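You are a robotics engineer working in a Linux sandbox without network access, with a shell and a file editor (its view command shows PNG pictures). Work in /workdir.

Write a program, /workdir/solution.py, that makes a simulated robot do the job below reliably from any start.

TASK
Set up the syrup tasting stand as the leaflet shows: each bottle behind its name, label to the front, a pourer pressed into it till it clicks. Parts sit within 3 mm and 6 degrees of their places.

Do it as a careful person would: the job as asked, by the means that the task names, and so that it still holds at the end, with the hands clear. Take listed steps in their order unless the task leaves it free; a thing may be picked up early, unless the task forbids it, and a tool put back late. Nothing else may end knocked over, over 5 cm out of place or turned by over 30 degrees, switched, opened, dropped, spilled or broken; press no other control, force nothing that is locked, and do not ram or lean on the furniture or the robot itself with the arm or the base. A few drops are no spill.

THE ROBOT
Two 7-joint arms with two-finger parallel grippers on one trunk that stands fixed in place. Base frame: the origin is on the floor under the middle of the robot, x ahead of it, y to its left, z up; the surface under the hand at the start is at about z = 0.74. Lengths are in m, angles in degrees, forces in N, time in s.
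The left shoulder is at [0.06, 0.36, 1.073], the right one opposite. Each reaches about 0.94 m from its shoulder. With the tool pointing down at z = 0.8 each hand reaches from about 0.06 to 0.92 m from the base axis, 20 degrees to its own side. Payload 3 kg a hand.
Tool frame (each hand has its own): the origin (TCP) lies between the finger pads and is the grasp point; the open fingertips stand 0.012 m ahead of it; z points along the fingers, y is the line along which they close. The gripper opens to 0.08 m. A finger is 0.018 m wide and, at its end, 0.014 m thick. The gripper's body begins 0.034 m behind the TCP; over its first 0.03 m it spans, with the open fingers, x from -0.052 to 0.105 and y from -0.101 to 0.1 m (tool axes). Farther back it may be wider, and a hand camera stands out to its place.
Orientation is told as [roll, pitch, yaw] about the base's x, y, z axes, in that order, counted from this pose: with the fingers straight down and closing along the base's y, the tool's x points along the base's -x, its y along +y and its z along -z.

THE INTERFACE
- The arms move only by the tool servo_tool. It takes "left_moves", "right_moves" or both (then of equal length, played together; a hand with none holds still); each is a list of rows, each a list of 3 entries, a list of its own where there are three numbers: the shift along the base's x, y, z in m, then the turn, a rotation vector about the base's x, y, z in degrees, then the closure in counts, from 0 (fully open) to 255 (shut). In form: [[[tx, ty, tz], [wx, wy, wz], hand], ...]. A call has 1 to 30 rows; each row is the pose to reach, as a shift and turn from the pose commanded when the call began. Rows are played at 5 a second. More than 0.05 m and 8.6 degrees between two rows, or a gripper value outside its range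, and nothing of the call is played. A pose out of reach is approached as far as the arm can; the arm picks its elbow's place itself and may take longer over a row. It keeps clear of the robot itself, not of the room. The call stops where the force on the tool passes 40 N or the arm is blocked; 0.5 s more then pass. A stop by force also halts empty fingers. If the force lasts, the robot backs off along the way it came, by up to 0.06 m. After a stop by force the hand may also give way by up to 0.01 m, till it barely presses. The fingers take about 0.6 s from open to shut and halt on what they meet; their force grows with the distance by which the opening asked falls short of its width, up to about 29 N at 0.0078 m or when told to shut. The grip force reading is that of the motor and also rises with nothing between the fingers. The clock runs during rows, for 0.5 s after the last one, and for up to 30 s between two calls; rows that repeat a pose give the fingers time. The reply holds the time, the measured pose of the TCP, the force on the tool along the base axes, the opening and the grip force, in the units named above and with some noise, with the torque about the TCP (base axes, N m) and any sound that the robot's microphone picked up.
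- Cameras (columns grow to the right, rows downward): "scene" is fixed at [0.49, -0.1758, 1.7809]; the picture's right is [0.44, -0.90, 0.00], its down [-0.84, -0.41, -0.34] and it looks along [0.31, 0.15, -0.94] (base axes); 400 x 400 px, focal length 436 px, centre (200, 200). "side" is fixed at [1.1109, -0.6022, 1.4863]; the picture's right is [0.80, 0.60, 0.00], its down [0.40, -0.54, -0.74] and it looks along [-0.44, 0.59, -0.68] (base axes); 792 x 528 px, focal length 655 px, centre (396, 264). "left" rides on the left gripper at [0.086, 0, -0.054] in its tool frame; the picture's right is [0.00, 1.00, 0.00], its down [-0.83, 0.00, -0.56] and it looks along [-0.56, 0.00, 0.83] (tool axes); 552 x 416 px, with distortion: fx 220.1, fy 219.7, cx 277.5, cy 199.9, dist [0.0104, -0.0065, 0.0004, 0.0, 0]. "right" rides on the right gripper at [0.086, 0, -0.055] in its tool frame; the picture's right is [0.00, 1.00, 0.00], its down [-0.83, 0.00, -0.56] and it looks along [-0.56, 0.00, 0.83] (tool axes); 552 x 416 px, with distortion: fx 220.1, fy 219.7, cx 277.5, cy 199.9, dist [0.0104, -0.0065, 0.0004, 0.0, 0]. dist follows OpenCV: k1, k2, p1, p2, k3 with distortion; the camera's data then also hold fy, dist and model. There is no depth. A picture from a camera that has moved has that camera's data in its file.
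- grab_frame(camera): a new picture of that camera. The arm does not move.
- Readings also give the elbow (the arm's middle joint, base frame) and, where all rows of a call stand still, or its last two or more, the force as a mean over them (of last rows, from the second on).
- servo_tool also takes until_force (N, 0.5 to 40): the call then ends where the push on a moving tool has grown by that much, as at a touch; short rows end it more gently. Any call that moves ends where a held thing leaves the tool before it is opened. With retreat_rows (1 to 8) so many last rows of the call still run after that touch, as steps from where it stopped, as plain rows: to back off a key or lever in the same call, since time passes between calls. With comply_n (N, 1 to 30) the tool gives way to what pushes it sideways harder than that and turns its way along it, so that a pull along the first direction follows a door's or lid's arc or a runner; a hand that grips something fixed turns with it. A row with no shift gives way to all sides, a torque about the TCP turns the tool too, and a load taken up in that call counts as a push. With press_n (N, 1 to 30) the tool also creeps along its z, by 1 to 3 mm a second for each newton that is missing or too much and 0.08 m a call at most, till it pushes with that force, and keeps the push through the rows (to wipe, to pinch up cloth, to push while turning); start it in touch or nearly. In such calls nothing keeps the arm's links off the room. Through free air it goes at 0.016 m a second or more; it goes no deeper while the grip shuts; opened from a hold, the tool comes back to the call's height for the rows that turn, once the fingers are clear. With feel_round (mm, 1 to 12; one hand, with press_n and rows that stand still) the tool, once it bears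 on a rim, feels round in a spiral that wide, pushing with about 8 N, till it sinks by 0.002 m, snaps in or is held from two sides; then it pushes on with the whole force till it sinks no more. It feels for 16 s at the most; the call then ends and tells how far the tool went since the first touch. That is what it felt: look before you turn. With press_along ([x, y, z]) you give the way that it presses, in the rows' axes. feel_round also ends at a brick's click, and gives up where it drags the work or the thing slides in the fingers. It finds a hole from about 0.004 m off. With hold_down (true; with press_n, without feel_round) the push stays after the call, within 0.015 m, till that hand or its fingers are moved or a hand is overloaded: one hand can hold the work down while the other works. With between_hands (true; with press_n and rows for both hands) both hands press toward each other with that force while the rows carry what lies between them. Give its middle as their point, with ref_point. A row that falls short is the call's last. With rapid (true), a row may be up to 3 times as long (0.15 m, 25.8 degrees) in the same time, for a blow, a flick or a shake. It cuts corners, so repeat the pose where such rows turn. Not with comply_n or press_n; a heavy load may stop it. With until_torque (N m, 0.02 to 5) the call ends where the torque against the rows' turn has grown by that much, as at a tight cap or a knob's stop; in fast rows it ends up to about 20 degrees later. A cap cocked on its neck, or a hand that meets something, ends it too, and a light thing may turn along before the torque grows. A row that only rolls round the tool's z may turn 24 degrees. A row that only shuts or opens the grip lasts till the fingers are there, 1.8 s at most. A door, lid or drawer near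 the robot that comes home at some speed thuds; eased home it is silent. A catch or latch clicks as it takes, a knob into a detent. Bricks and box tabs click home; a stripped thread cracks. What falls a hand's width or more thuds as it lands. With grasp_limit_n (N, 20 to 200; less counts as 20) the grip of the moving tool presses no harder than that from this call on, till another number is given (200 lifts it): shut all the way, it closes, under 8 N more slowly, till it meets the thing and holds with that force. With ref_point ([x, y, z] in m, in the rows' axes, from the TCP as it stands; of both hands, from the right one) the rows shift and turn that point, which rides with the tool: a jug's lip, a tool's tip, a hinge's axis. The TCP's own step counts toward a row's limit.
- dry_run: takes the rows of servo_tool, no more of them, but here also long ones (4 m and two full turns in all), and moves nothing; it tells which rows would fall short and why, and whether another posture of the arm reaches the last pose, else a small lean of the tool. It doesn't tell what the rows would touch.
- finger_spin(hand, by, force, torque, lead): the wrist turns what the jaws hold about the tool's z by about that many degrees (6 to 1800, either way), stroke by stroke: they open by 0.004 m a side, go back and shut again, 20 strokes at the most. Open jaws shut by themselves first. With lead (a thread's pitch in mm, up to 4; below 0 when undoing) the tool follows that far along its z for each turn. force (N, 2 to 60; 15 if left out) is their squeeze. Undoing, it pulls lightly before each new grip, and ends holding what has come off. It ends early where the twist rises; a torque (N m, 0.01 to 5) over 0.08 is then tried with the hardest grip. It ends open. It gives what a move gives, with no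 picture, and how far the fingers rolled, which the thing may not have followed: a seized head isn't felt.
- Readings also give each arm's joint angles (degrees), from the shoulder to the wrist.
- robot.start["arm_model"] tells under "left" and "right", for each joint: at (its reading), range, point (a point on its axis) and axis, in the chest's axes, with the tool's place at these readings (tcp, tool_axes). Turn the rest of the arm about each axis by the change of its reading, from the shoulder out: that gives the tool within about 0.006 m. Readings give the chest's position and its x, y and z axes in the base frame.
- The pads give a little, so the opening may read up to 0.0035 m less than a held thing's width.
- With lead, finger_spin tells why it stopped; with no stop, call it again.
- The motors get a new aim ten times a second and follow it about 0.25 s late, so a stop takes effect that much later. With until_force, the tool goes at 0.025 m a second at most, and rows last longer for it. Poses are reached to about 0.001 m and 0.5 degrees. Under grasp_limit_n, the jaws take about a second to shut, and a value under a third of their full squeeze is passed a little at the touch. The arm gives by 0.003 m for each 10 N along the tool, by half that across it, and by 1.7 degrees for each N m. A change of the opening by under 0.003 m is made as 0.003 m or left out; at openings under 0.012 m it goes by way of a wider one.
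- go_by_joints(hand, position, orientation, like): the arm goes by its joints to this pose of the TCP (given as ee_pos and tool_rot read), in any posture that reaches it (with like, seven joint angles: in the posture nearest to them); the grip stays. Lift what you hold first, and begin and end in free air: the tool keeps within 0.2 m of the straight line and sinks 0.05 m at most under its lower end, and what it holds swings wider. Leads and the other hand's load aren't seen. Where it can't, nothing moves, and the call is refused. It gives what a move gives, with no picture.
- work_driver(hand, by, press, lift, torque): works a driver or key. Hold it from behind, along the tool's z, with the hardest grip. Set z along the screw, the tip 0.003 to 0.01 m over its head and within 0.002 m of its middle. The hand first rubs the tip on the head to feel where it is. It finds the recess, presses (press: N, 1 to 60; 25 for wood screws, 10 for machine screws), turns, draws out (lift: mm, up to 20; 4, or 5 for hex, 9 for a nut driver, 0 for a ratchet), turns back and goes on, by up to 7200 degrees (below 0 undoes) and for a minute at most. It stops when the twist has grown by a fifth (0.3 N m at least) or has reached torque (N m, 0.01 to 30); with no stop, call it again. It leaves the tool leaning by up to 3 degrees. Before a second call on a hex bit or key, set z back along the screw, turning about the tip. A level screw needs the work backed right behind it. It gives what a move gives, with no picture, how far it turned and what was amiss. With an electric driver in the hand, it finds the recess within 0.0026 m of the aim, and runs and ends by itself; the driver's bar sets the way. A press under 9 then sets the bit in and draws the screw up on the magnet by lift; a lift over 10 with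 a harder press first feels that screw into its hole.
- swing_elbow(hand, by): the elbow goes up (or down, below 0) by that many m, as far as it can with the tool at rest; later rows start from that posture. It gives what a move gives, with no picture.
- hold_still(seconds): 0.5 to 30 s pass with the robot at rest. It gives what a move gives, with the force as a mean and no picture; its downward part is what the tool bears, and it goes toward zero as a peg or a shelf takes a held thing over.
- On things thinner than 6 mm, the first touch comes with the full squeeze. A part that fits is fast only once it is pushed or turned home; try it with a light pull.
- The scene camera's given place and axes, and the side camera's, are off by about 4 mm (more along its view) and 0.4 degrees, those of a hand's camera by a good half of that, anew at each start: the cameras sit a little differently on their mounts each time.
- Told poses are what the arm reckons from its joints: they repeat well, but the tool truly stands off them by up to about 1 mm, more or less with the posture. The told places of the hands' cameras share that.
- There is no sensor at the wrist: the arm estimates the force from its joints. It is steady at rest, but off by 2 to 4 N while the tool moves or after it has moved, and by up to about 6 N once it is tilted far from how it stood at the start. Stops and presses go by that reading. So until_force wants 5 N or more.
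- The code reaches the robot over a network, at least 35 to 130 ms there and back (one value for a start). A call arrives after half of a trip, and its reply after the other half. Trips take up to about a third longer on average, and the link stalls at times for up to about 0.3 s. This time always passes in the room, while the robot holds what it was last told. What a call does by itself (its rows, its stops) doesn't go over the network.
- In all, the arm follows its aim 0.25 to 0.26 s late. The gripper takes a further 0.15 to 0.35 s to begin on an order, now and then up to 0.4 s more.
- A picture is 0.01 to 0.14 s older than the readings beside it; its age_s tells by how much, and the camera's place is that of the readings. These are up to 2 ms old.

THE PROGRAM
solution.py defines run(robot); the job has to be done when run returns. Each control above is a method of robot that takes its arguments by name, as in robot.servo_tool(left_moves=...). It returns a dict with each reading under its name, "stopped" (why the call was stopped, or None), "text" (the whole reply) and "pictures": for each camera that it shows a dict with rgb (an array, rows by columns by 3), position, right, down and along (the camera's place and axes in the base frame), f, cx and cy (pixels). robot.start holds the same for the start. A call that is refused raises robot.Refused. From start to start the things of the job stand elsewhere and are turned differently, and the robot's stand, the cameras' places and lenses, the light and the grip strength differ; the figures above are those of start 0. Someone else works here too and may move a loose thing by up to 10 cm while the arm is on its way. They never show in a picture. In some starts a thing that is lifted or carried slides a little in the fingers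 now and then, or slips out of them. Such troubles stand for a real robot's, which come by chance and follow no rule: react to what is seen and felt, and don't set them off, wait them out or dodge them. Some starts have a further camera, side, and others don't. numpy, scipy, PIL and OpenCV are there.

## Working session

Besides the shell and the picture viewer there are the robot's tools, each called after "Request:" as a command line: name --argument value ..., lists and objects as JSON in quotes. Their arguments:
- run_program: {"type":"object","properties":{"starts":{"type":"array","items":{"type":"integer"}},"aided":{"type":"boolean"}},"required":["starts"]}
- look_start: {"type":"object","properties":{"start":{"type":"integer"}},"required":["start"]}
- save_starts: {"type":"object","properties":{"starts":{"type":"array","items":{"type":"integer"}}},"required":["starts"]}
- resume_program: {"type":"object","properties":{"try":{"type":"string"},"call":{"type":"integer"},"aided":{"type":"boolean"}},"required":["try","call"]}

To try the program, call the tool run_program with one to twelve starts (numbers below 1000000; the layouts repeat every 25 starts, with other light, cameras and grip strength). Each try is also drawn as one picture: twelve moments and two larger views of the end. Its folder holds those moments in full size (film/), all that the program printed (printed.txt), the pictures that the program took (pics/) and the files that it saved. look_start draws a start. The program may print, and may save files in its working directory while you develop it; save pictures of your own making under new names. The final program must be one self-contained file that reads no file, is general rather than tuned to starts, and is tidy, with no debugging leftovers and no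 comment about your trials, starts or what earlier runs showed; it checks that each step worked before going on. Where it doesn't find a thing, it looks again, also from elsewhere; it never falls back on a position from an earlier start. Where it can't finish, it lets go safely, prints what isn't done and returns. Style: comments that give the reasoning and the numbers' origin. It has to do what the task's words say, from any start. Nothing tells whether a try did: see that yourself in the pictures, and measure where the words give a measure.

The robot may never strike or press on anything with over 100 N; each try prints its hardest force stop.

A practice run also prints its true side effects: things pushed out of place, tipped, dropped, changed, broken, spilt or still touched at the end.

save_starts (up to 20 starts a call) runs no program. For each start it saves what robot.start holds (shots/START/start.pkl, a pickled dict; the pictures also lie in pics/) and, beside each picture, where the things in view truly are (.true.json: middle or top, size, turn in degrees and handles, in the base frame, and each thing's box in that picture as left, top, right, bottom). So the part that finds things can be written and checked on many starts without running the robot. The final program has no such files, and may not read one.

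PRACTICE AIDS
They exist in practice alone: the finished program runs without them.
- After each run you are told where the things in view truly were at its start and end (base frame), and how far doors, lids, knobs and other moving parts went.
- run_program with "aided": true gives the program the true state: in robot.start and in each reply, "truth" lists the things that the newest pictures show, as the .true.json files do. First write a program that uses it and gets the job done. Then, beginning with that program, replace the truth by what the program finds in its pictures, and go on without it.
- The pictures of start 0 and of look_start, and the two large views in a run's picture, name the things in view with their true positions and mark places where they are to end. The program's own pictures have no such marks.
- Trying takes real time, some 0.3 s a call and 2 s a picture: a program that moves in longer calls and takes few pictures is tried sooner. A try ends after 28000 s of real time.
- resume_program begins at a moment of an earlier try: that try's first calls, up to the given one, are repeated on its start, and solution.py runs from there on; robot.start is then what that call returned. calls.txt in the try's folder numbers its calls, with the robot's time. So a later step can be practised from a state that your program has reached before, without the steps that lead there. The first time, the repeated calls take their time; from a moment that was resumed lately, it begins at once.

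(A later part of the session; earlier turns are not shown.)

```bash
cd /workdir; sed -n 58,385p src/60_plan.py
```

```text
    # Where it can be held: a pose on its axis, the width, the yaws, how far the TCP may be off the axis, and a cost.
    places = {
        'bottle': [(frame(z * Z), *hold) for z, *hold in (
            (62, 38.5, SQUARE, (4, 24), 0), (38, 38.5, SQUARE, (4, 24), 0.5), (90, 20.8, around, (2, 9), 3))],
        'pourer': [(frame(18 * Z), 20.5, around, (1.5, 9), 0), (frame(38 * Z), 6, around, (2, 9), 2),
                   (frame((0, -3, 31), 90 * Y), 61, across_x, (2, 9), 2)],
        'post': [(frame((87.5 + z) * Z), 17.5, SQUARE, (3, 14), abs(z) / 30) for z in (0, -30, 30, -70, 70)],
        'grid': [(frame((x, 0, 8), 90 * Y), *side, abs(x) / 60) for x in (0, -50, 50, -100, 100)
                 for side in ((29.4, across_y, (7, 14)), (16, across_x, (6, 20)))],
        'sign': [(frame((x, 0, 30), 90 * Y), *side, abs(x) / 60) for x in (-40, 40, -80, 80, -120, 120)
                 for side in ((3.5, across_y, (12, 28)), (60, across_x, (12.5, 16)))]}
    grasps = []
    for place, width, yaws, (least, most), cost in places.get(name.split()[-1], ()):
        for yaw, pitch, side, spare in itertools.product(yaws, (30, 45, 65, 90, 115, 135), (-1, 1), (18, 10)):
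            turned = place @ standing(0, 0, 0, yaw)
            hold, out = turned @ tool_pose(0 * X, 0, side * pitch), side * turned[:3, 0]
            if angle((pose @ hold)[:3, 2], -Z) < 70:
                sunk = TABLE + 2.2 - finger_boxes(width + spare).at(pose @ hold).limits()[0, 2]
                # Where something is in the way, the fingers reach less deep or open less wide.
                for offset in np.arange(max(least, sunk / max(pose[2, :3] @ out, 0.1)), most, (most - least) / 3):
                    grasps.append(Grasp(shifted(hold, offset * out), width + spare, width,
                                        cost + (offset / most) ** 2 + 0.6 * (spare < 18), False,
                                        flush=name == 'sign' and width == 60))
    if name == 'pourer':
        # Jaws that come askew turn so light and short a part square as they close.
        for grasp, skew in itertools.product([g for g in grasps if g.opening == 38.5], (-40, -20, 20, 40)):
            tip = frame(18 * Z, skew * pose[2, :3]) @ frame(-18 * Z)
            grasps.append(Grasp(grasp.hold, 42, grasp.width, grasp.cost + abs(skew) / 15, False, tip))
    return grasps


class Seat:
    """A place for one of some parts, `depth` down in its holder; `turns` are the yaws at which it is right."""

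    def __init__(self, name, parts, holder, local, depth, turns=(0,)):
        self.name, self.parts, self.holder = name, parts, holder
        self.local, self.depth, self.turns = local, depth, turns

    def pose(self, turn=0):
        return (self.holder.pose if self.holder else np.eye(4)) @ self.local @ standing(0, 0, 0, turn)

    @property
    def part(self):
        return next((part for part in self.parts if part.seat is self), None)


Move = collections.namedtuple('Move', 'cost hand part grasp seat turn')
AWKWARD = 3.0  # the cost from which a move is worth a detour
HOVER = 22.0  # clearance above a part before taking it, and of a carried part above its seat


def backed_off(tool, boxes, way):
    """The tool, moved that way till its fingertips are well clear of the boxes."""
    return shifted(tool, (((boxes.corners() - tool[:3, 3]) @ way).max() + 12 + HOVER) * way)


class Planner:
    """Chooses grasps and ways that the arms can reach and that touch nothing."""

    def __init__(self, scene, hands):
        self.scene, self.hands = scene, hands
        names, base = {part.name for part in (scene.base, *scene.kit)}, scene.base
        self.from_above = {name: grasps_from_above(name) for name in names}
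        self.random = np.random.default_rng(0)
        # Parts that cannot stand by themselves go back into their holders when they have to be put down.
        self.homes = {part: Seat(f'the {part.name} in its holder', [], part.holder, part.local,
                                 part.holder.shape.boxes.limits()[1, 2] - part.local[2, 3], (0, 180))
                      for part in scene.kit if part.holder}
        # The leaflet's steps, in their order.
        self.steps = [
            [Seat('the drip grid in its trough', [scene.grid], base, standing(0, -43.5, 21), 5, (0, 180))],
            [Seat(f'the {bottle.name} in its pocket', [bottle], base, standing(x, 6, 13), 13)
             for bottle, x in zip(scene.bottles, POCKETS)],
            [Seat(f'a pourer in the {bottle.name}', scene.pourers, bottle, standing(0, 0, 83.5), 14.5)
             for bottle in scene.bottles],
            [Seat(f'the {side} post in its socket', scene.posts, base, standing(x, 50, 6), 20, (0, 180))
             for side, x in zip(('left', 'right'), SOCKETS)],
            [Seat('the sign in the posts', [scene.sign], base, standing(0, 50, 153), 28, (0, 180))]]

    def open_seats(self):
        """The empty seats of the first step that has any."""
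        return next((seats for step in self.steps if (seats := [seat for seat in step if not seat.part])), [])

    def to_rescue(self):
        """The fallen parts that are due or lie close to something, the uppermost first: it may lie on the others."""
        due = [part for seat in self.open_seats() for part in seat.parts]
        parts = [part for part in self.scene.astray() if part in due or part.boxes.gap(self.scene.obstacles(part)) < 20]
        return sorted(parts, key=lambda part: -part.boxes.limits()[:, 2].sum())

    def other(self, hand):
        return self.hands[hand is self.hands[0]]

    def carrier(self, part):
        return next((hand for hand in self.hands if part.within(hand)), None)

    def above(self, part, pose, tool):
        """The tool backed off from a part in that pose: along the fingers if it is in the air, else upward."""
        return backed_off(tool, part.shape.boxes.at(pose), -tool[:3, 2] if self.carrier(part) else way_up(tool))

    def pick_poses(self, part, grasp):
        """The tool at the grasp, and backed off from it."""
        low = part.pose @ grasp.tip @ grasp.hold
        return low, self.above(part, part.pose @ grasp.tip, low)

    def clearance(self, hand, grasp, low, high, own, others):
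        """The room, up to 8, that the open hand has on its way down. The `own` boxes need only be missed."""
        body = hand.body([low + share * (high - low) for share in (0, 0.25, 0.5, 1)], grasp.opening)
        gap = body.gap(others, 8.0)
        return gap if gap < 2 or body.gap(own, 1.0) > (0.5 if grasp.stiff else -2) else 0.0

    def ways_to_hold(self, part):
        """Hands and grasps for a part; for one that is carried, those that it is held with."""
        if hand := self.carrier(part):
            return {hand: [Grasp(inverse(part.pose) @ hand.pose, min(hand.opening + 12, WIDE), hand.opening,
                                 stiff=hand.grasp.stiff)]}
        odd = grasps_from_aside(part.name, part.pose) if part in self.scene.astray() else []
        return dict.fromkeys(self.hands, self.from_above[part.name] + odd)

    def ways_to_take(self, part):
        """Those of the ways to hold a part that there is reach and room for where it is."""
        others, ways = self.scene.obstacles(part) + TABLE_TOP, self.ways_to_hold(part)
        for hand, grasps in ways.items():
            if not part.within(hand):
                efforts = hand.effort(part.pose @ [grasp.tip @ grasp.hold for grasp in grasps])
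                ways[hand] = [grasp for grasp, effort in zip(grasps, efforts) if np.isfinite(effort)
                              and self.clearance(hand, grasp, *self.pick_poses(part, grasp), part.boxes, others) >= 2]
        return {hand: grasps for hand, grasps in ways.items() if grasps}

    def best_move(self, part, seat, ways=None):
        """The cheapest way to bring a part to a seat, or None."""
        options, held = [], self.carrier(part)
        for (hand, grasps), turn in itertools.product((ways or self.ways_to_hold(part)).items(), seat.turns):
            holds, tips = np.array([grasp.hold for grasp in grasps]), np.array([grasp.tip for grasp in grasps])
            efforts = hand.effort(seat.pose(turn) @ holds) + (0 if held else hand.effort(part.pose @ tips @ holds))
            options += [Move(grasp.cost + effort + turn / 600, hand, part, grasp, seat, turn)
                        for grasp, effort in zip(grasps, efforts)
                        if np.isfinite(effort) and (grasp.stiff or not seat.holder)]
        # The part itself, and the surface that it stands in, may come nearer than other things.
        best, near = None, seat.holder.boxes if seat.holder else Boxes()
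        others = self.scene.obstacles(part, exactly=seat.holder) + TABLE_TOP
        for move in sorted(options, key=lambda move: move.cost):
            if best and move.cost >= best.cost:
                break
            hand, grasp, target = move.hand, move.grasp, seat.pose(move.turn)
            low = target @ grasp.hold
            gap = self.clearance(hand, grasp, low, shifted(low, (seat.depth + HOVER) * Z),
                                 near + (Boxes() if held else part.shape.boxes.at(target)), others)
            if gap >= 2 and not held:
                gap = min(gap, self.clearance(hand, grasp, *self.pick_poses(part, grasp), near + part.boxes, others))
            cost = move.cost + 1.5 * ramp(gap, 6, 2)
            if gap >= 2 and (not best or cost < best.cost):
                best = move._replace(cost=cost)
        return best

    def can_take(self, part):
        return self.best_move(part, Seat('where it is', [], None, part.pose, 0)) is not None

    def next_move(self, seats):
        """An easy move for one of the seats, or else the least hard. With the seats that are furthest from
        the parts filled first, no part has to be carried over another."""
        best, store = None, np.mean([part.pose[:3, 3] for seat in seats for part in seat.parts if not part.seat], 0)
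        for seat in sorted(seats, key=lambda seat: -norm(seat.pose()[:3, 3] - store)):
            for part in (part for part in seat.parts if part.known and not part.seat):
                move = self.best_move(part, seat)
                if move and move.cost < 1.2:
                    return move
                if move and (not best or move.cost < best.cost):
                    best = move
        return best

    @contextlib.contextmanager
    def imagining(self):
        """Whatever is changed in the scene meanwhile is put back."""
        saved = [dict(vars(part)) for part in self.scene.parts]
        try:
            yield
        finally:
            for part, state in zip(self.scene.parts, saved):
                vars(part).update(state)

    def set_aside(self, part, keep_free=Boxes(), rest=np.eye(4), onward=None, near=None):
        """A move to a free spot on the table, where the part is to rest in the given pose at any yaw.

        If it is to go on from there, `onward` gives the move for that, or None."""
        scene, rated, ways = self.scene, [], self.ways_to_take(part)
        spots = np.array(list(itertools.product(np.arange(scene.front_edge + 40, 820, 20), range(-560, 561, 20))))
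        others = scene.obstacles(part) + scene.hazards() + keep_free
        low, high = part.shape.boxes.at(rest).limits()
        footprint = [(x, y, 0) for x, y in itertools.product(*np.linspace(low[:2], high[:2], 5).T)]
        for yaw in range(0, 360, 45):
            turned = standing(0, 0, TABLE, yaw)
            points = spots[:, None] + apply(turned, footprint)[:, :2]
            room = np.minimum(others.room(points), scene.beyond_edge().room(points) + 10).min(1)
            costs = (norm(spots - (near or part.pose[:2, 3])) / 300 + np.abs(spots[:, 0] - 640) / 200
                     + 2 * ramp(room, 60, 30) + self.random.uniform(0, 0.2, len(spots)))
            rated += [(costs[k], shifted(turned @ rest, (*spots[k], 0))) for k in np.nonzero(room > 30)[0]]
        rated.sort(key=lambda entry: entry[0])

        def moves():
            # The best spots are much alike, so the search spreads out ever faster.
            for rank in np.unique(np.geomspace(1, len(rated), 160).astype(int)):
                cost, pose = rated[rank - 1]
                if move := self.best_move(part, Seat('a free spot', [], None, pose, 0), ways):
                    with self.imagining():
                        part.put(pose)
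                        then = onward() if onward else move._replace(cost=0)
                    if then:
                        yield move._replace(cost=cost + move.cost + then.cost)

        return min(itertools.islice(moves(), 20 if ways and rated else 0), key=lambda move: move.cost, default=None)

    def detour(self, part, seat):
        """A move that sets a part down where it is easier to take to its seat."""
        def onward():
            move = self.best_move(part, seat)
            return move if move and move.cost < AWKWARD else None

        return self.set_aside(part, onward=onward)

    def put_right(self, part, ways=None):
        """A move that brings a fallen or carried part to an open seat, or None."""
        moves = [self.best_move(part, seat, ways) for seat in self.open_seats() if part in seat.parts]
        return min(filter(None, moves), key=lambda move: move.cost, default=None)

    def put_away(self, part):
        """A move that gets a fallen or carried part upright in a safe place, or None."""
        return self.best_move(part, self.homes[part]) if part in self.homes else self.set_aside(part)

    def lay_aside(self, part):
        """A move that lays a part on the open table, where it can be taken in other ways and by either hand."""
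        # Fingers that reach below the part have to let go of it a little above the table.
        rests = (shifted(part.shape.lying(part.pose), height * Z) for height in (0, 5, 10))
        return first(self.set_aside(part, part.boxes.grown(30), rest, near=(640, 0)) for rest in rests)

    def takers(self, part, giver):
        """The grasps with which the other hand could take a part from the giver and go on, with their costs."""
        taker, rated = self.other(giver), []
        with self.imagining():
            part.put(part.pose, giver)
            for grasp in (grasp for grasp in self.from_above[part.name] if grasp.stiff and grasp.tip[2, 2] == 1):
                if part not in self.homes:
                    rated.append((grasp.cost + lean_of(grasp.hold @ TOOL_DOWN) / 20, grasp))
                elif move := self.put_right(part, {taker: [grasp]}):
                    rated.append((move.cost, grasp))
                elif move := self.best_move(part, self.homes[part], {taker: [grasp]}):
                    rated.append((move.cost + AWKWARD, grasp))
        return rated

    def meeting(self, part):
        """How to pass a part from hand to hand: the giver's move into the air and the taker's grasp, or None."""
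        scene, pairs = self.scene, []
        for giver, grasps in self.ways_to_take(part).items():
            costs = [grasp.cost for grasp in grasps] + giver.effort(
                part.pose @ [grasp.tip @ grasp.hold for grasp in grasps])
            pairs += [(min(costs[k], 20) + cost, giver, grasps[k], taken)
                      for cost, taken in self.takers(part, giver) for k in np.argsort(costs)[:150]]
        # Low over the bare table and well inside its edge, a part comes to least harm if it slips.
        spots = np.array(list(itertools.product(scene.front_edge + np.arange(60, 260, 60), range(-300, 301, 100),
                                                TABLE + np.arange(150, 340, 60))))
        others = scene.obstacles(part) + TABLE_TOP
        risks = ((spots[:, 2] - TABLE) / 150 + norm(spots - part.pose[:3, 3]) / 400
                 + ramp(scene.obstacles(part).room(spots[:, :2]), 120, 20) + ramp(spots[:, 0] - scene.front_edge, 160, 40))
        turns = [tool_pose((0, 0, 0), *angles) @ TOOL_DOWN
                 for angles in itertools.product((-30, 0, 30), (-20, 0), (-12, 0, 12))]
        places = (np.array([frame(spot) for spot in spots])[:, None] @ turns).reshape(-1, 4, 4)

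        def plans():
            for cost, giver, held, taken in sorted(pairs, key=lambda pair: pair[0]):
                taker, holds = self.other(giver), (held.hold, taken.hold)
                # Each hand comes or goes along its fingers, and is wide open at the far end.
                ways = [[hold + share * (backed_off(hold, part.shape.boxes, -hold[:3, 2]) - hold)
                         for share in (0, 0.2, 0.5, 1)] for hold in holds]
                tools = [(finger_boxes(grasp.opening) + HAND).at(way) + finger_boxes(WIDE).at(way[-1])
                         for grasp, way in zip((held, taken), ways)]
                gap = min(tools[0].gap(tools[1], 8), HAND.at(holds[0]).gap(HAND.at(holds[1])) / 3)
                if gap < 2 or angle(held.hold[:3, 2], taken.hold[:3, 2]) > 115:
                    continue
                # The two tools lean alike, each away from its own arm.
                up = -unit(held.hold[:3, 2] + taken.hold[:3, 2])
                left = square_to(up, giver.side * (apply(held.hold, -150 * Z) - apply(taken.hold, -150 * Z)))
                level = np.eye(4)
                level[:3, :3] = np.cross(left, up), left, up
                poses = places @ level @ frame(-(held.hold + taken.hold)[:3, 3] / 2)
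                costs = np.repeat(risks, len(turns)) + giver.effort(poses @ holds[0]) + taker.effort(poses @ holds[1])
                for k in (k for k in np.argsort(costs)[:300] if np.isfinite(costs[k])):
                    arms = [hand.forearm(poses[k] @ way[::3]) for hand, way in zip((giver, taker), ways)]
                    bodies = [arm + tool.at(poses[k]) for arm, tool in zip(arms, tools)]
                    if min((bodies[0] + bodies[1] + part.shape.boxes.at(poses[k])).gap(others),
                           arms[0].gap(bodies[1]), arms[1].gap(bodies[0])) >= 30:
                        yield Move(cost + costs[k] + 2 * ramp(gap, 6, 2), giver, part, held,
                                   Seat('the air', [], None, poses[k], 0), 0), taken
                        break

        return min(itertools.islice(plans(), 30), key=lambda plan: plan[0].cost, default=None)

    def make_room(self, part):
        """A move that takes away one of the things that keep the fingers from a part, or None."""
        scene, moves = self.scene, {}
        with self.imagining():
            for other in sorted(scene.kit, key=lambda other: other.boxes.gap(part.boxes, 120)):
                if other is part or len(scene.members(other)) > 1 or other.boxes.gap(part.boxes, 120) == 120:
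                    continue
                # What is due anyway goes to its seat. Only a bottle or the grid can wait on the table.
                if other not in self.homes:
                    back = other.seat and functools.partial(self.best_move, other, other.seat)
                    moves[other] = self.set_aside(other, part.boxes.grown(100), onward=back)
                elif not other.seat and other not in scene.unread:
                    moves[other] = self.put_right(other)
            # The nearest things are thought away till there is room; the last of them has to go.
            for other in filter(moves.get, moves):
                other.lost = True
                if self.ways_to_take(part):
                    return moves[other]
        return None

    def stroke(self, part):
        """How shut fingertips can drag a part to where it can be taken: part, hand, tool and shift; or None."""
        scene, random, bulk = self.scene, self.random, part.shape.boxes.halves.prod(1).argmax()
        others, pose, half = scene.obstacles(part) + TABLE_TOP, part.boxes.poses[bulk], part.boxes.halves[bulk]
        draws = random.uniform((-0.95, 0, -60, -40), (0.95, 360, 60, 40), (6000, 4))
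        tools = np.array([tool_pose(apply(pose, share * (half - half.min()) * (half == half.max())) + half.min() * Z,
                                    *angles) for share, *angles in draws])
        # It is the fingertips' lowest corner or edge that has to come down on the part.
        tips = np.c_[np.clip(-5 * tools[:, 2, :2], -1, 1) * (8, 13), np.full(len(tools), 12)]
        tools[:, :3, 3] -= np.einsum('pij,pj->pi', tools[:, :3, :3], tips)
        costs = np.abs(draws[:, 0]) + np.abs(draws[:, 3]) / 20 + [hand.effort(tools) for hand in self.hands]
        tried = ((self.hands[h], tools[k]) for h, k in zip(*np.unravel_index(np.argsort(costs, None), costs.shape))
                 if np.isfinite(costs[h, k]))
```

```bash
cd /workdir; cat src/30_vision.py; cat src/40_scene.py | head -c 18000
```

```text
# ---------------------------------------------------------------- pictures

# Hue limits and least saturation of each colour, once the picture is balanced on the white table.
HUES = {'rose': (-17, 7, 0.28), 'caramel': (9, 26.5, 0.26), 'wood': (26.5, 40, 0.32), 'lemon': (41, 58, 0.38),
        'mint': (116, 150, 0.24), 'teal': (155, 196, 0.15), 'grape': (244, 274, 0.24)}


def has_colour(rgb, colour):
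    """How surely balanced pixels (rows x columns x 3) are of that colour, from 0 to 1."""
    hue, saturation, value = cv2.split(cv2.cvtColor(np.maximum(rgb, 0), cv2.COLOR_RGB2HSV))
    if colour == 'dark':
        return ramp(value, 0.42, 0.30) * ramp(saturation, 0.5, 0.3)
    if colour == 'white':
        return ramp(value, 0.42, 0.55) * ramp(saturation, 0.2, 0.12)
    if colour == 'steel':
        return ramp(value, 0.85, 0.72) * ramp(value, 0.25, 0.35) * ramp(saturation, 0.22, 0.14)
    low, high, least = HUES[colour]
    off = np.abs(wrap(hue - (low + high) / 2)) - (high - low) / 2
    return ramp(off, 1.5, -1.5) * ramp(saturation, least - 0.06, least + 0.06) * ramp(value, 0.05, 0.12)


class Camera:
    """A camera's traits: the correction to its told pose, how well that is known, and how it shows white."""

    def __init__(self, shift, turn):
        self.correction, self.white = np.eye(4), None
        self.information = np.diag(np.repeat([shift, turn], 3) ** -2.0)


class View:
    """One picture, with the camera's pose and what of the robot was in the way."""

    def __init__(self, picture, camera):
        self.camera = camera
        self.told = frame(1000 * np.asarray(picture['position']))
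        left, _, right = np.linalg.svd(np.array([picture[axis] for axis in ('right', 'down', 'along')]).T)
        self.told[:3, :3] = left @ right
        self.focal = np.array([picture['f'], picture.get('fy', picture['f'])])
        self.centre = np.array([picture['cx'], picture['cy']]) - 0.5  # from the picture's corner to its first pixel
        self.lens = picture.get('dist', np.zeros(5))
        self.rgb = picture['rgb'].astype(np.float32)
        self.free, self.masks = None, {}
        self.hide(Boxes())
        # The cast stays the same for a camera, and its first picture is mostly of the table.
        if camera.white is None:
            camera.white = self._white()
        self.rgb /= camera.white

    def hide(self, boxes):
        """Note what of the robot is in the way; `free` marks the pixels that it and the border leave."""
        self.blind = boxes
        self.free = np.pad(np.ones(np.subtract(self.rgb.shape[:2], 6), np.float32), 3)
        for corners in boxes.corners():
            cv2.fillConvexPoly(self.free, cv2.convexHull(np.rint(self.pixels(corners)).astype(np.int32)), 0)

    def unhidden(self):
        view = copy.copy(self)
        view.hide(Boxes())
        return view

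    @property
    def pose(self):
        return self.told @ self.camera.correction

    @property
    def eye(self):
        return self.pose[:3, 3]

    def _white(self):
        """The table's colour: the brighter half of what shows where the table is."""
        points = np.array(list(itertools.product(range(570, 950, 10), range(-550, 550, 10), [TABLE])), float)
        colours = self.sample(self.rgb, self.pixels(points[self.sees(points)]))
        brightness = colours.min(1)
        return np.median(colours[brightness >= np.percentile(brightness, 60)], 0)

    def pixels(self, points):
        local = apply(inverse(self.pose), points)
        x, y = np.moveaxis(np.clip(local[..., :2] / np.maximum(local[..., 2:], 1e-3), -3, 3), -1, 0)
        k1, k2, p1, p2, k3 = self.lens
        r2 = np.minimum(x * x + y * y, 4)
        radial = 1 + r2 * (k1 + r2 * (k2 + r2 * k3))
        return self.centre + self.focal * np.stack([x * radial + 2 * p1 * x * y + p2 * (r2 + 2 * x * x),
                                                    y * radial + 2 * p2 * x * y + p1 * (r2 + 2 * y * y)], -1)

    def sees(self, points, obstacles=Boxes()):
        pixels = self.pixels(points)
        inside = ((pixels > 3) & (pixels < np.subtract(self.rgb.shape[1::-1], 4))).all(1)
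        return inside & ~(obstacles + self.blind).cut(self.eye, points).any(1)

    @staticmethod
    def sample(image, pixels):
        """The image's values at a list or a table of pixel positions."""
        if not len(pixels):
            return np.zeros(pixels.shape[:-1] + image.shape[2:])
        table = pixels.astype(np.float32).reshape(len(pixels), -1, 2)
        return cv2.remap(image, table, None, cv2.INTER_LINEAR, borderMode=cv2.BORDER_REPLICATE).reshape(
            pixels.shape[:-1] + image.shape[2:])

    def mask(self, colour):
        """Where the picture has a colour, or the grid's grey stripes."""
        if colour not in self.masks:
            smooth = cv2.GaussianBlur(self.rgb, (0, 0), 0.8)
            if colour == 'striped':
                value = smooth.max(2)
                dips = cv2.morphologyEx(value, cv2.MORPH_BLACKHAT, np.ones((9, 9), np.uint8))
                dips *= ramp(np.ptp(smooth, axis=2), 0.16, 0.08)
                self.masks[colour] = ramp(cv2.GaussianBlur(dips, (0, 0), 2.5), 0.03, 0.1)
            else:
                self.masks[colour] = has_colour(smooth, colour)
        return self.masks[colour]

    def edges(self, part, others, reach):
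        """Look for the part's edges within `reach` steps of where they are expected.

        A step is a pixel, or from close by the 0.8 mm to which the shapes are true. Returns the expected
        points, the steps that each moves across its edge for 1 mm along x, y and z, how many steps
        further in the edge was found, and how clear it is (0 to 1)."""
        pose, eye = part.pose, self.eye
        points, tangents, inward, boxes, kinds = part.shape.contour(apply(inverse(pose), eye))
        points, tangents, inward = apply(pose, points), tangents @ pose[:3, :3].T, inward @ pose[:3, :3].T
        # An edge with more of the same part behind it is no outline.
        ends = np.where(kinds[:, None] == MARK, points, 2 * (points - inward) - eye)
        hidden = part.boxes.grown(-0.2).cut(eye, ends) & (boxes[:, None] != np.arange(len(part.boxes.halves)))
        keep = self.sees(points, others) & ~hidden.any(1)
        if not keep.any():
            return np.zeros((0, 3)), np.zeros((0, 3)), np.zeros(0), np.zeros(0)
        points, tangents, inward, kinds = points[keep], tangents[keep], inward[keep], kinds[keep, None]
        at = self.pixels(points)
        motion = np.stack([self.pixels(points + axis) - at for axis in (X, Y, Z)], 2)
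        along = unit(np.einsum('pij,pj->pi', motion, tangents))
        across = along[:, ::-1] * (1, -1)
        across *= np.sign(np.einsum('pi,pij,pj->p', across, motion, inward))[:, None]
        size = np.maximum(0.8 * self.focal[0] / norm(points - eye), 1)[:, None]
        # Profiles across the edge in half steps, each the mean of three neighbouring lines.
        steps = np.arange(-2 * reach - 6, 2 * reach + 7) / 2
        lines = at[:, None] + steps[:, None] * (size * across)[:, None]
        profiles = sum(self.sample(self.rgb, lines + k * along[:, None]) for k in (-1, 0, 1)) / 3
        slopes = 2 * gaussian_filter1d(profiles, 1.5, axis=1, order=1)
        strength = np.where(kinds == MARK, np.maximum(-slopes.mean(2), 0), norm(slopes) / np.sqrt(3))
        clear = ramp(strength, 0.008, 0.04)
        if part.shape.colour:
            # At the outline the part's colour has to begin; other edges count for little.
            own = has_colour(gaussian_filter1d(profiles, 1.5, axis=1), part.shape.colour)
            begins = np.maximum(np.roll(own, -5, 1), np.roll(own, -3, 1)) - np.roll(own, 6, 1)
            clear *= np.where(kinds == OUTLINE, 0.15 + 0.85 * np.clip(begins, 0, 1), 1)
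        peaks = (strength > np.roll(strength, 1, 1)) & (strength >= np.roll(strength, -1, 1))
        clear *= peaks & (np.abs(steps) <= reach)
        rows = np.arange(len(at))
        best = np.clip((clear * strength ** 0.5 * np.exp(-(steps / reach) ** 2)).argmax(1), 1, len(steps) - 2)
        before, peak, after = (strength[rows, best + k] for k in (-1, 0, 1))
        offsets = steps[best] + np.clip(0.25 * (after - before) / (2 * peak - before - after + 1e-9), -0.5, 0.5)
        return points, np.einsum('pi,pij->pj', across / size, motion), offsets, clear[rows, best]


# How far a pose may be off before a fit: along and about x, y and z. For a part in a holder these are
# its own axes, for others the robot's.
TUMBLED = (6, 6, 6, 8, 8, 8)
ON_TABLE = (15, 15, 1e-3, 1e-4, 1e-4, 15)
NUDGED = (3, 3, 1e-3, 1e-4, 1e-4, 3)
STAYED = (1.5, 1.5, 1e-3, 1e-4, 1e-4, 1)
SEATED = (2, 2, 2, 1.5, 1.5, 3)
PLAY = (0.6, 0.6, 0.1, 0.05, 0.05, 0.2)  # in a hole
FIRM = (1.0, 0.15, 0.4, 0.02, 0.3, 0.1)  # between the pads
SLID = (0.7, 0.2, 6, 0.02, 4, 0.3)
OFFERED = (2.5, 1.5, 4, 6, 4, 2)  # between the other hand's pads
ASKEW = (0.7, 0.4, 1, 5, 4, 2)
SPUN = (1e-3, 1e-3, 1e-3, 1e-3, 1e-3, 25)


def pivot(part):
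    return part.pose if part.holder else frame(part.pose[:3, 3])


def fit(views, parts, loose, cameras=(), reaches=(6, 4, 3, 2, 2), noise=1.0):
    """Move the loose parts (part: its doubt) and the cameras till the models' edges meet the pictures'.

    What a loose part holds moves with it and counts for it. Returns, for each part involved, how many
    edge samples should show and the share of them that do."""
    parts = [part for part in parts if part.known]
    others = {part: [other for other in parts if other is not part]
              for part in parts if any(part.within(root) for root in loose)}
    movers = list(loose) + list(cameras)
    prior = block_diag(*(np.diag(np.power(doubt, -2.0)) for doubt in loose.values()),
                       *(camera.information for camera in cameras))
    moved = np.zeros(len(prior))
    for reach in reaches:
        rows, found = [], []
        for part, view in itertools.product(others, views):
            hiding = together(other.boxes.grown(1.0) for other in others[part])
            points, gain, offsets, clear = view.edges(part, hiding, reach)
            row = np.zeros((len(points), len(movers), 6))
            for k, mover in enumerate(movers):
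                if mover is view.camera or part.within(mover):
                    pose, sign = (view.pose, -1) if mover is view.camera else (pivot(mover), 1)
                    row[:, k, :3] = sign * gain @ pose[:3, :3]
                    row[:, k, 3:] = sign * np.radians(np.cross(points - pose[:3, 3], gain) @ pose[:3, :3])
            rows.append(row.reshape(len(points), len(prior)))
            found.append((part, offsets, clear))
        rows, offsets, clear = np.vstack(rows), *(np.concatenate([f[k] for f in found]) for k in (1, 2))
        step = np.zeros(len(prior))
        for scale in np.geomspace(reach, max(0.5, reach / 4), 5):
            weighted = rows.T * (clear / (noise * (1 + ((offsets - rows @ step) / scale) ** 2)) ** 2)
            information = weighted @ rows + prior
            step = np.linalg.solve(information, weighted @ offsets - prior @ moved)
        moved += step
        for mover, change in zip(movers, step.reshape(-1, 6)):
            if mover in loose:
                about = inverse(mover.pose) @ pivot(mover)
                mover.local = mover.local @ about @ frame(change[:3], change[3:]) @ inverse(about)
            else:
                mover.correction = mover.correction @ frame(change[:3], change[3:])
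    for k, camera in enumerate(cameras, len(loose)):
        camera.information = inverse(inverse(information)[6 * k:6 * k + 6, 6 * k:6 * k + 6])
    met = (np.abs(offsets - rows @ step) < 1.0) & (clear > 0.3)
    owner = np.concatenate([[list(others).index(part)] * len(values) for part, values, _ in found])
    return {part: (int((owner == k).sum()), met[owner == k].sum() / max(1, (owner == k).sum()))
            for k, part in enumerate(others)}



class Floorplan:
    """Level slices through the room: at each cell, the share of the pictures that show a colour there."""

    CELL, PAD = 3.0, 80
    XS, YS = np.arange(450, 1150, CELL), np.arange(-680, 680, CELL)

    def __init__(self, views):
        self.views, self.slices = views, {}

    def slice(self, colour, z):
        z = 2 * round(z / 2)
        if (colour, z) not in self.slices:
            points = np.stack(np.meshgrid(self.XS, self.YS, [z], indexing='ij'), -1)[:, :, 0]
            votes, voters = 0, 0
            for view in self.views:
                pixels = view.pixels(points)
                free = view.sample(view.free, pixels)
                votes, voters = votes + free * view.sample(view.mask(colour), pixels), voters + free
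            # One picture alone cannot tell how far away a colour is.
            self.slices[colour, z] = np.pad(votes / np.maximum(voters, 2.5), self.PAD)
        return self.slices[colour, z]

    def search(self, probes, yaws):
        """Slide and turn the probes over the table: the best agreement (1 at most) and its pose."""
        best = (-np.inf, None)
        for yaw in yaws:
            score = np.zeros((len(self.XS), len(self.YS)), np.float32)
            for colour, points, weight in probes:
                for x, y, z in apply(standing(0, 0, TABLE, yaw), points):
                    i, j = self.PAD + round(x / self.CELL), self.PAD + round(y / self.CELL)
                    score += weight * self.slice(colour, z)[i:i + len(self.XS), j:j + len(self.YS)]
            i, j = np.unravel_index(score.argmax(), score.shape)
            if score[i, j] > best[0]:
                best = (score[i, j], standing(self.XS[i], self.YS[j], TABLE, yaw))
        return best[0] / sum(len(points) * weight for _, points, weight in probes if weight > 0), best[1]

    def tumble(self, probes, others, alike):
        """A few poses, in any attitude, in which probes fill a blob of their colour that nothing known explains.

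        `others` are the boxes of all that is known, `alike` of those things that have the same colour."""
        random = np.random.default_rng(len(self.views))
        colour, cell = probes[0][0], np.array([self.CELL, self.CELL, 4])
        origin = np.array([self.XS[0], self.YS[0], TABLE - 2]) - self.PAD * cell * (1, 1, 0)
        votes = np.stack([self.slice(colour, origin[2] + k * cell[2]) for k in range(52)], -1)
        cells = np.argwhere(votes[..., 1:-1] > 0.2) + (0, 0, 1)
        cells = cells[np.argsort(-votes[tuple(cells.T)])[:60000]]
        votes[:] = 0
        for some in np.array_split(cells, len(cells) // 5000 + 1):
            some = some[~others.grown(2).contain(origin + some * cell)]
            points, shown = origin + some * cell, np.zeros((2, len(some)))
            for view in self.views:
                # A picture cannot tell if the cell is hidden, or has something of the same colour behind it.
                tells = view.sees(points, others) & ~alike.cut(view.eye, 4 * points - 3 * view.eye).any(1)
                shown += tells * view.sample(view.mask(colour), view.pixels(points)), tells
            votes[tuple(some.T)] = shown[0] / np.maximum(shown[1], 2.5)
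        chances = votes[tuple(cells.T)].astype(float) ** 6
        if not chances.any():
            return []
        points = np.vstack([points for _, points, _ in probes])
        weights = np.concatenate([[weight] * len(points) for _, points, weight in probes])
        middle = points[weights > 0].mean(0)

        def agreement(turns, places):
            at = (points - middle) @ turns.as_matrix().transpose(0, 2, 1) + places[:, None]
            index = np.rint((at - origin) / cell).astype(int).clip(0, np.subtract(votes.shape, 1))
            return votes[tuple(index.T)].T @ weights

        # Of many random poses the better ones climb on in ever smaller random steps.
        places = origin + cell * random.choice(cells, 6000, p=chances / chances.sum())
        turns = Rotation.random(len(places), random)
        scores, size = agreement(turns, places), norm(points - middle).max()
        for count, step in zip(np.geomspace(1500, 60, 80).astype(int), np.geomspace(12, 1.5, 80)):
            keep = np.argsort(-scores)[:count]
            scores, places, turns = scores[keep], places[keep], turns[keep]
            tried = (Rotation.from_rotvec(random.normal(0, step / size, (count, 3))) * turns,
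                     places + random.normal(0, step / 2, (count, 3)))
            gain = agreement(*tried) - scores
            turns[gain > 0], places[gain > 0] = (values[gain > 0] for values in tried)
            scores += np.maximum(gain, 0)
        poses = []
        for k in np.argsort(-scores):
            pose = frame(places[k], turns[int(k)].as_rotvec(degrees=True)) @ frame(-middle)
            if all(norm(apply(pose, points)[:, None] - apply(other, points)).min(1).mean() > 5 for other in poses):
                poses.append(pose)
        return poses[:5]

    def front_edge(self):
        """The x at which the white table begins."""
        white = self.slice('white', TABLE)[self.PAD:-self.PAD, self.PAD:-self.PAD][:, np.abs(self.YS) < 400]
        return self.XS[np.argmax(np.median(white, 1) > 0.5)]


class Scene:
    """What is believed about the things on the table."""

    def __init__(self):
        self.base, self.grid = Part('base', base_shape()), Part('drip grid', grid_shape())
        self.bottles = [Part(f'{flavour} bottle', bottle_shape(flavour)) for flavour in FLAVOURS]
        self.pourer_block = Part('pourer block', wooden_block(140, 90, 20))
        self.pourers = [Part('pourer', pourer_shape(), standing(x, y, 8), self.pourer_block)
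                        for x, y in ((-45, -25), (0, -25), (45, -25), (-22.5, 25), (22.5, 25))]
        self.post_block = Part('post block', wooden_block(130, 50, 24))
        self.posts = [Part('post', post_shape(), standing(x, 0, 6), self.post_block) for x in (-35, 35)]
        self.rest = Part('sign rest', wooden_block(120, 44, 20))
        self.sign = Part('sign', sign_shape(), standing(0, 0, 5), self.rest)
        self.leaflet = Part('leaflet', leaflet_shape())
        self.kit = [self.grid, *self.bottles, *self.pourers, *self.posts, self.sign]
        self.parts = [self.base, self.pourer_block, self.post_block, self.rest, self.leaflet, *self.kit]
        self.unread = set()  # the parts of which it is not yet known which way round they are
        self.upset = set()  # the parts that have fallen or slid at some time
        self.alarms = []  # things that seemed gone: the part, its pose and the eye
        self.front_edge = None

    def members(self, root):
        return [part for part in self.parts if part.within(root) and (part is root or not part.lost)]

    def obstacles(self, *without, exactly=None):
        return together(part.boxes for part in self.parts
                        if part.known and part is not exactly and not any(part.within(other) for other in without))

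    def hazards(self):
        """The room in which lost things may stand: nobody moves one by more than 100."""
        zones = []
        for root in self.parts:
            if root.lost and root.local is not None:
                low, high = together(part.boxes for part in self.members(root)).limits()
                zones.append(block(*zip(low - 100, high + (100, 100, 0))))
        return together(zones)

    def beyond_edge(self):
        """What is off the table, which is 1300 wide and stands up to 50 to either side."""
        limits = ((0, self.front_edge), (-900, 900)), ((0, 1400), (-900, -590)), ((0, 1400), (590, 900))
        return together(block(x, y, (TABLE, TABLE + 1)) for x, y in limits)

    def loose(self):
        """The parts that stand safely on the bare table, and may be set aside."""
        return [part for part in (self.grid, *self.bottles) if part.stands]

    def astray(self):
        """The parts that have fallen, and lie or stand where they should not."""
        return [part for part in self.kit if part.known and not part.holder and part not in self.loose()]

    def support(self, root, report):
        """How many edge samples of a thing and its load should show, and the share that do."""
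        counts, shares = np.array([report.get(part, (0, 0)) for part in self.members(root)]).T
        return counts.sum(), counts @ shares / max(1, counts.sum())

    def guesses(self, root, plan):
        """Poses that a thing may have by its colours and by where it last was, each with its doubt."""
        last, guesses = root.local, []
        if root in (self.grid, *self.bottles) or root not in self.kit:
            probes = [(colour, apply(self._relative(part, root), points), weight)
                      for part in self.members(root) for colour, points, weight in part.shape.probes]
            yaws = (range(0, 90, 10) if root in self.bottles else
                    range(-180, 180, 3) if root in (self.base, self.pourer_block) else range(-180, 0, 2))
            agreement, pose = plan.search(probes, yaws)
            guesses += [(pose, ON_TABLE)] * int(agreement > 0.2 or root is not self.leaflet)
        if last is not None:
            guesses.append((flat(last), ON_TABLE))
        if last is not None and root in self.kit:
            alike = together(part.boxes.grown(2) for part in self.kit
                             if part.known and part is not root and part.shape.colour == root.shape.colour)
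            # The grid shows either its stripes or its bare underside.
            clouds = [root.shape.cloud(root.shape.colour or 'steel')] + [root.shape.probes] * (root is self.grid)
            guesses += [(last, TUMBLED)] + [(pose, TUMBLED) for probes in clouds for pose in
                                            plan.tumble(probes, self.obstacles(root), alike + self.beyond_edge())]
        return guesses

    def find(self, root, plan, least=0.35):
        """Search the whole table for a thing with what it holds. True if that share of its edges bear it out."""
        last, guesses = root.local, self.guesses(root, plan)
        if root is self.leaflet:
            for pose, _ in guesses[:1]:
                root.put(pose)
            return root.known

        def attempt(guess, doubt):
            root.put(guess)
            count, share = self.support(root, fit(plan.views, self.parts, {root: doubt}))
            # With more freedom any fit gets a little better.
            return count * share ** 2 * (1 if doubt is TUMBLED else 1.15), count, share, root.local, doubt

        best = max((attempt(*guess) for guess in guesses), key=lambda entry: entry[0])
        for _ in range(4):
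            rival = max((attempt(best[3] @ variant, best[4]) for variant in root.shape.variants),
                        key=lambda entry: entry[0], default=best)
            best, gain = max(best, rival, key=lambda entry: entry[0]), rival[0] - best[0]
            if gain < 0.01 * best[0]:
                break
        _, count, share, pose, _ = best
        if share < least or count < 80:
            root.local, root.lost = last, True
            return False
        root.put(root.shape.settled(pose))
        if root.shape.telltale:
            twins = [root.pose @ twin for twin in root.shape.telltale.twins]
            # A post that has not fallen over has had no chance to turn round.
            stayed = [pose for pose in twins
                      if root in self.posts and lean_of(last) < 20 and norm(rotation_vector(pose @ inverse(last))) < 40]
            root.put(max(stayed or twins, key=lambda pose: pose[2, 2]))
            self.unread |= set() if stayed else {root}
        return True

    @staticmethod
    def _relative(part, root):
        return np.eye(4) if part is root else Scene._relative(part.holder, root) @ part.local

    def colour_share(self, root, view):
        """The share of a thing's probes in sight that show its colour."""
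        seen = [1.0]
        for part in self.members(root):
            for colour, points, weight in part.shape.probes:
                points = apply(part.pose, points)
                points = points[view.sees(points, self.obstacles(part).grown(2)) & (weight > 0)]
                seen += list(view.sample(view.mask(colour), view.pixels(points)))
        return np.mean(seen)

    def watch(self, view, focus=None):
        """Refit the thing at hand in a new picture, and mark as lost whatever is no longer where it was.

        The other things keep their poses: a glimpse at the picture's edge knows less than the survey did."""
        before = {part: part.local for part in self.parts if part.known and not part.holder and part.shape.edges.size}
        report = fit([view], self.parts, dict.fromkeys(before, NUDGED)) if before else {}
        for root, pose in before.items():
            root.local = pose
        for root, pose in before.items():
            count, share, moved = *self.support(root, report), False
            if focus and focus.within(root):
                count, share, moved = self.pinpoint(root, view)
            # Glare and shade can spoil the edges, so the colour has to be gone too unless they are many.
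            gone = count >= 40 and share < 0.3 and (self.colour_share(root, view) < 0.45
                                                     or count >= 150 and share < 0.15)
            # If it has seemed gone from here before and was found in the same place, this view misleads.
            misleads = any(part is root and norm(eye - view.eye) < 40 and root.shape.apart(pose, was) < 6
                           for part, was, eye in self.alarms)
            if (moved or gone) and not misleads:
                self.alarms.append((root, pose, view.eye))
                root.lost = True

    def pinpoint(self, root, view):
        """Refit a thing on the table, and what it holds within its play: the support, and whether it has moved."""
        start, held = root.local, [part for part in self.members(root) if part.holder]

        def attempt(guess, doubt, loose):
            root.local = guess
            for part in held:
                part.local = part.nominal
            count, share = self.support(root, fit([view], self.parts, {root: doubt} | dict.fromkeys(loose, PLAY)))
            return count * share, root.local, count, share

        # A fit can stick on parallel edges a few millimetres off, so others start from around it.
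        stayed = attempt(start, STAYED, ())
        ways = apply(standing(0, 0, 0, yaw_of(start)), 8 * np.array([0 * X, X, -X, Y, -Y]))
        met, pose, *_ = max((attempt(shifted(start, way), ON_TABLE, ()) for way in ways), key=lambda entry: entry[0])
        better = met > 1.2 * stayed[0] + 5
        moved = better and root.shape.apart(pose, start) > 6
        return *attempt(pose if better and not moved else start, STAYED, held)[2:], moved

    def refit_load(self, hand, view, firmly, loosely):
        """Find a carried part in the fingers, with one doubt if they have held it fast and another if not."""
        hand.carry(hand.load, hand.load.pose)
        jaws, before = hand.jaws, hand.jaws.local

        def attempt(drop, doubt, reaches):
            jaws.local = before @ frame(drop * Z)
            count, share = fit([view], self.parts, {jaws: doubt}, reaches=reaches, noise=1.5)[hand.load]
            return count * share, jaws.local, hand.load.pose

        # The part may have slid down or swung between the pads; a fit that says so has to be clearly better.
        firm = attempt(0, firmly, (4, 3, 2, 2))
        slid = max((attempt(drop, loosely, (8, 5, 3, 2, 2)) for drop in range(0, 29, 7)), key=lambda entry: entry[0])
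        jaws.local = (slid if slid[0] > 1.08 * firm[0] + 3 and hand.load.shape.apart(slid[2], firm[2]) > 2 else firm)[1]
        if hand.load in self.upset and hand.load.shape.rolls:
            # The pads do not square up a round part.
            fit([view], self.parts, {jaws: ASKEW, hand.load: SPUN}, reaches=(8, 5, 3, 2, 2))

    def faults(self, views):
        """The seated parts that the pictures plainly do not show in their seats, and how far along its slots
        the sign is off. Clicked pourers are fast."""
        seated, faults = [part for part in self.kit if part.seat], []
        report = fit(views, self.parts, {self.base: NUDGED} | dict.fromkeys(seated, SEATED))
        for part in (part for part in seated if part not in self.pourers):
            count, share = report[part]
            # With one end on the rim, a long part is 5 higher there; fits of level ones are out by 2 at most.
            slope = abs(part.local[2, 0]) * np.ptp(part.shape.boxes.limits()[:, 0])
            if (count >= 40 and share < 0.25 or part.shape.apart(part.local, part.nominal) > 10 or slope > 3.5
                    or part.shape.telltale and self.votes(part, views)[0] < -0.9):
                faults.append(part)
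        offset = self.sign.local[0, 3] if self.sign.seat else 0.0
        for part in seated:
            part.local = part.nominal
        return faults, offset

    def votes(self, part, views):
        """For each of a part's twin poses, the pictures' votes for (+) or against (-) it."""
        telltale, others = part.shape.telltale, self.obstacles(part).grown(2)
        votes = np.zeros(len(telltale.twins))
        for (k, twin), side, view in itertools.product(enumerate(telltale.twins), telltale.sides, views):
            face = part.pose @ twin @ side
            if view.sees(apply(face, telltale.points), others).all():
                votes[k] += telltale.vote(face, view)
        return votes
```

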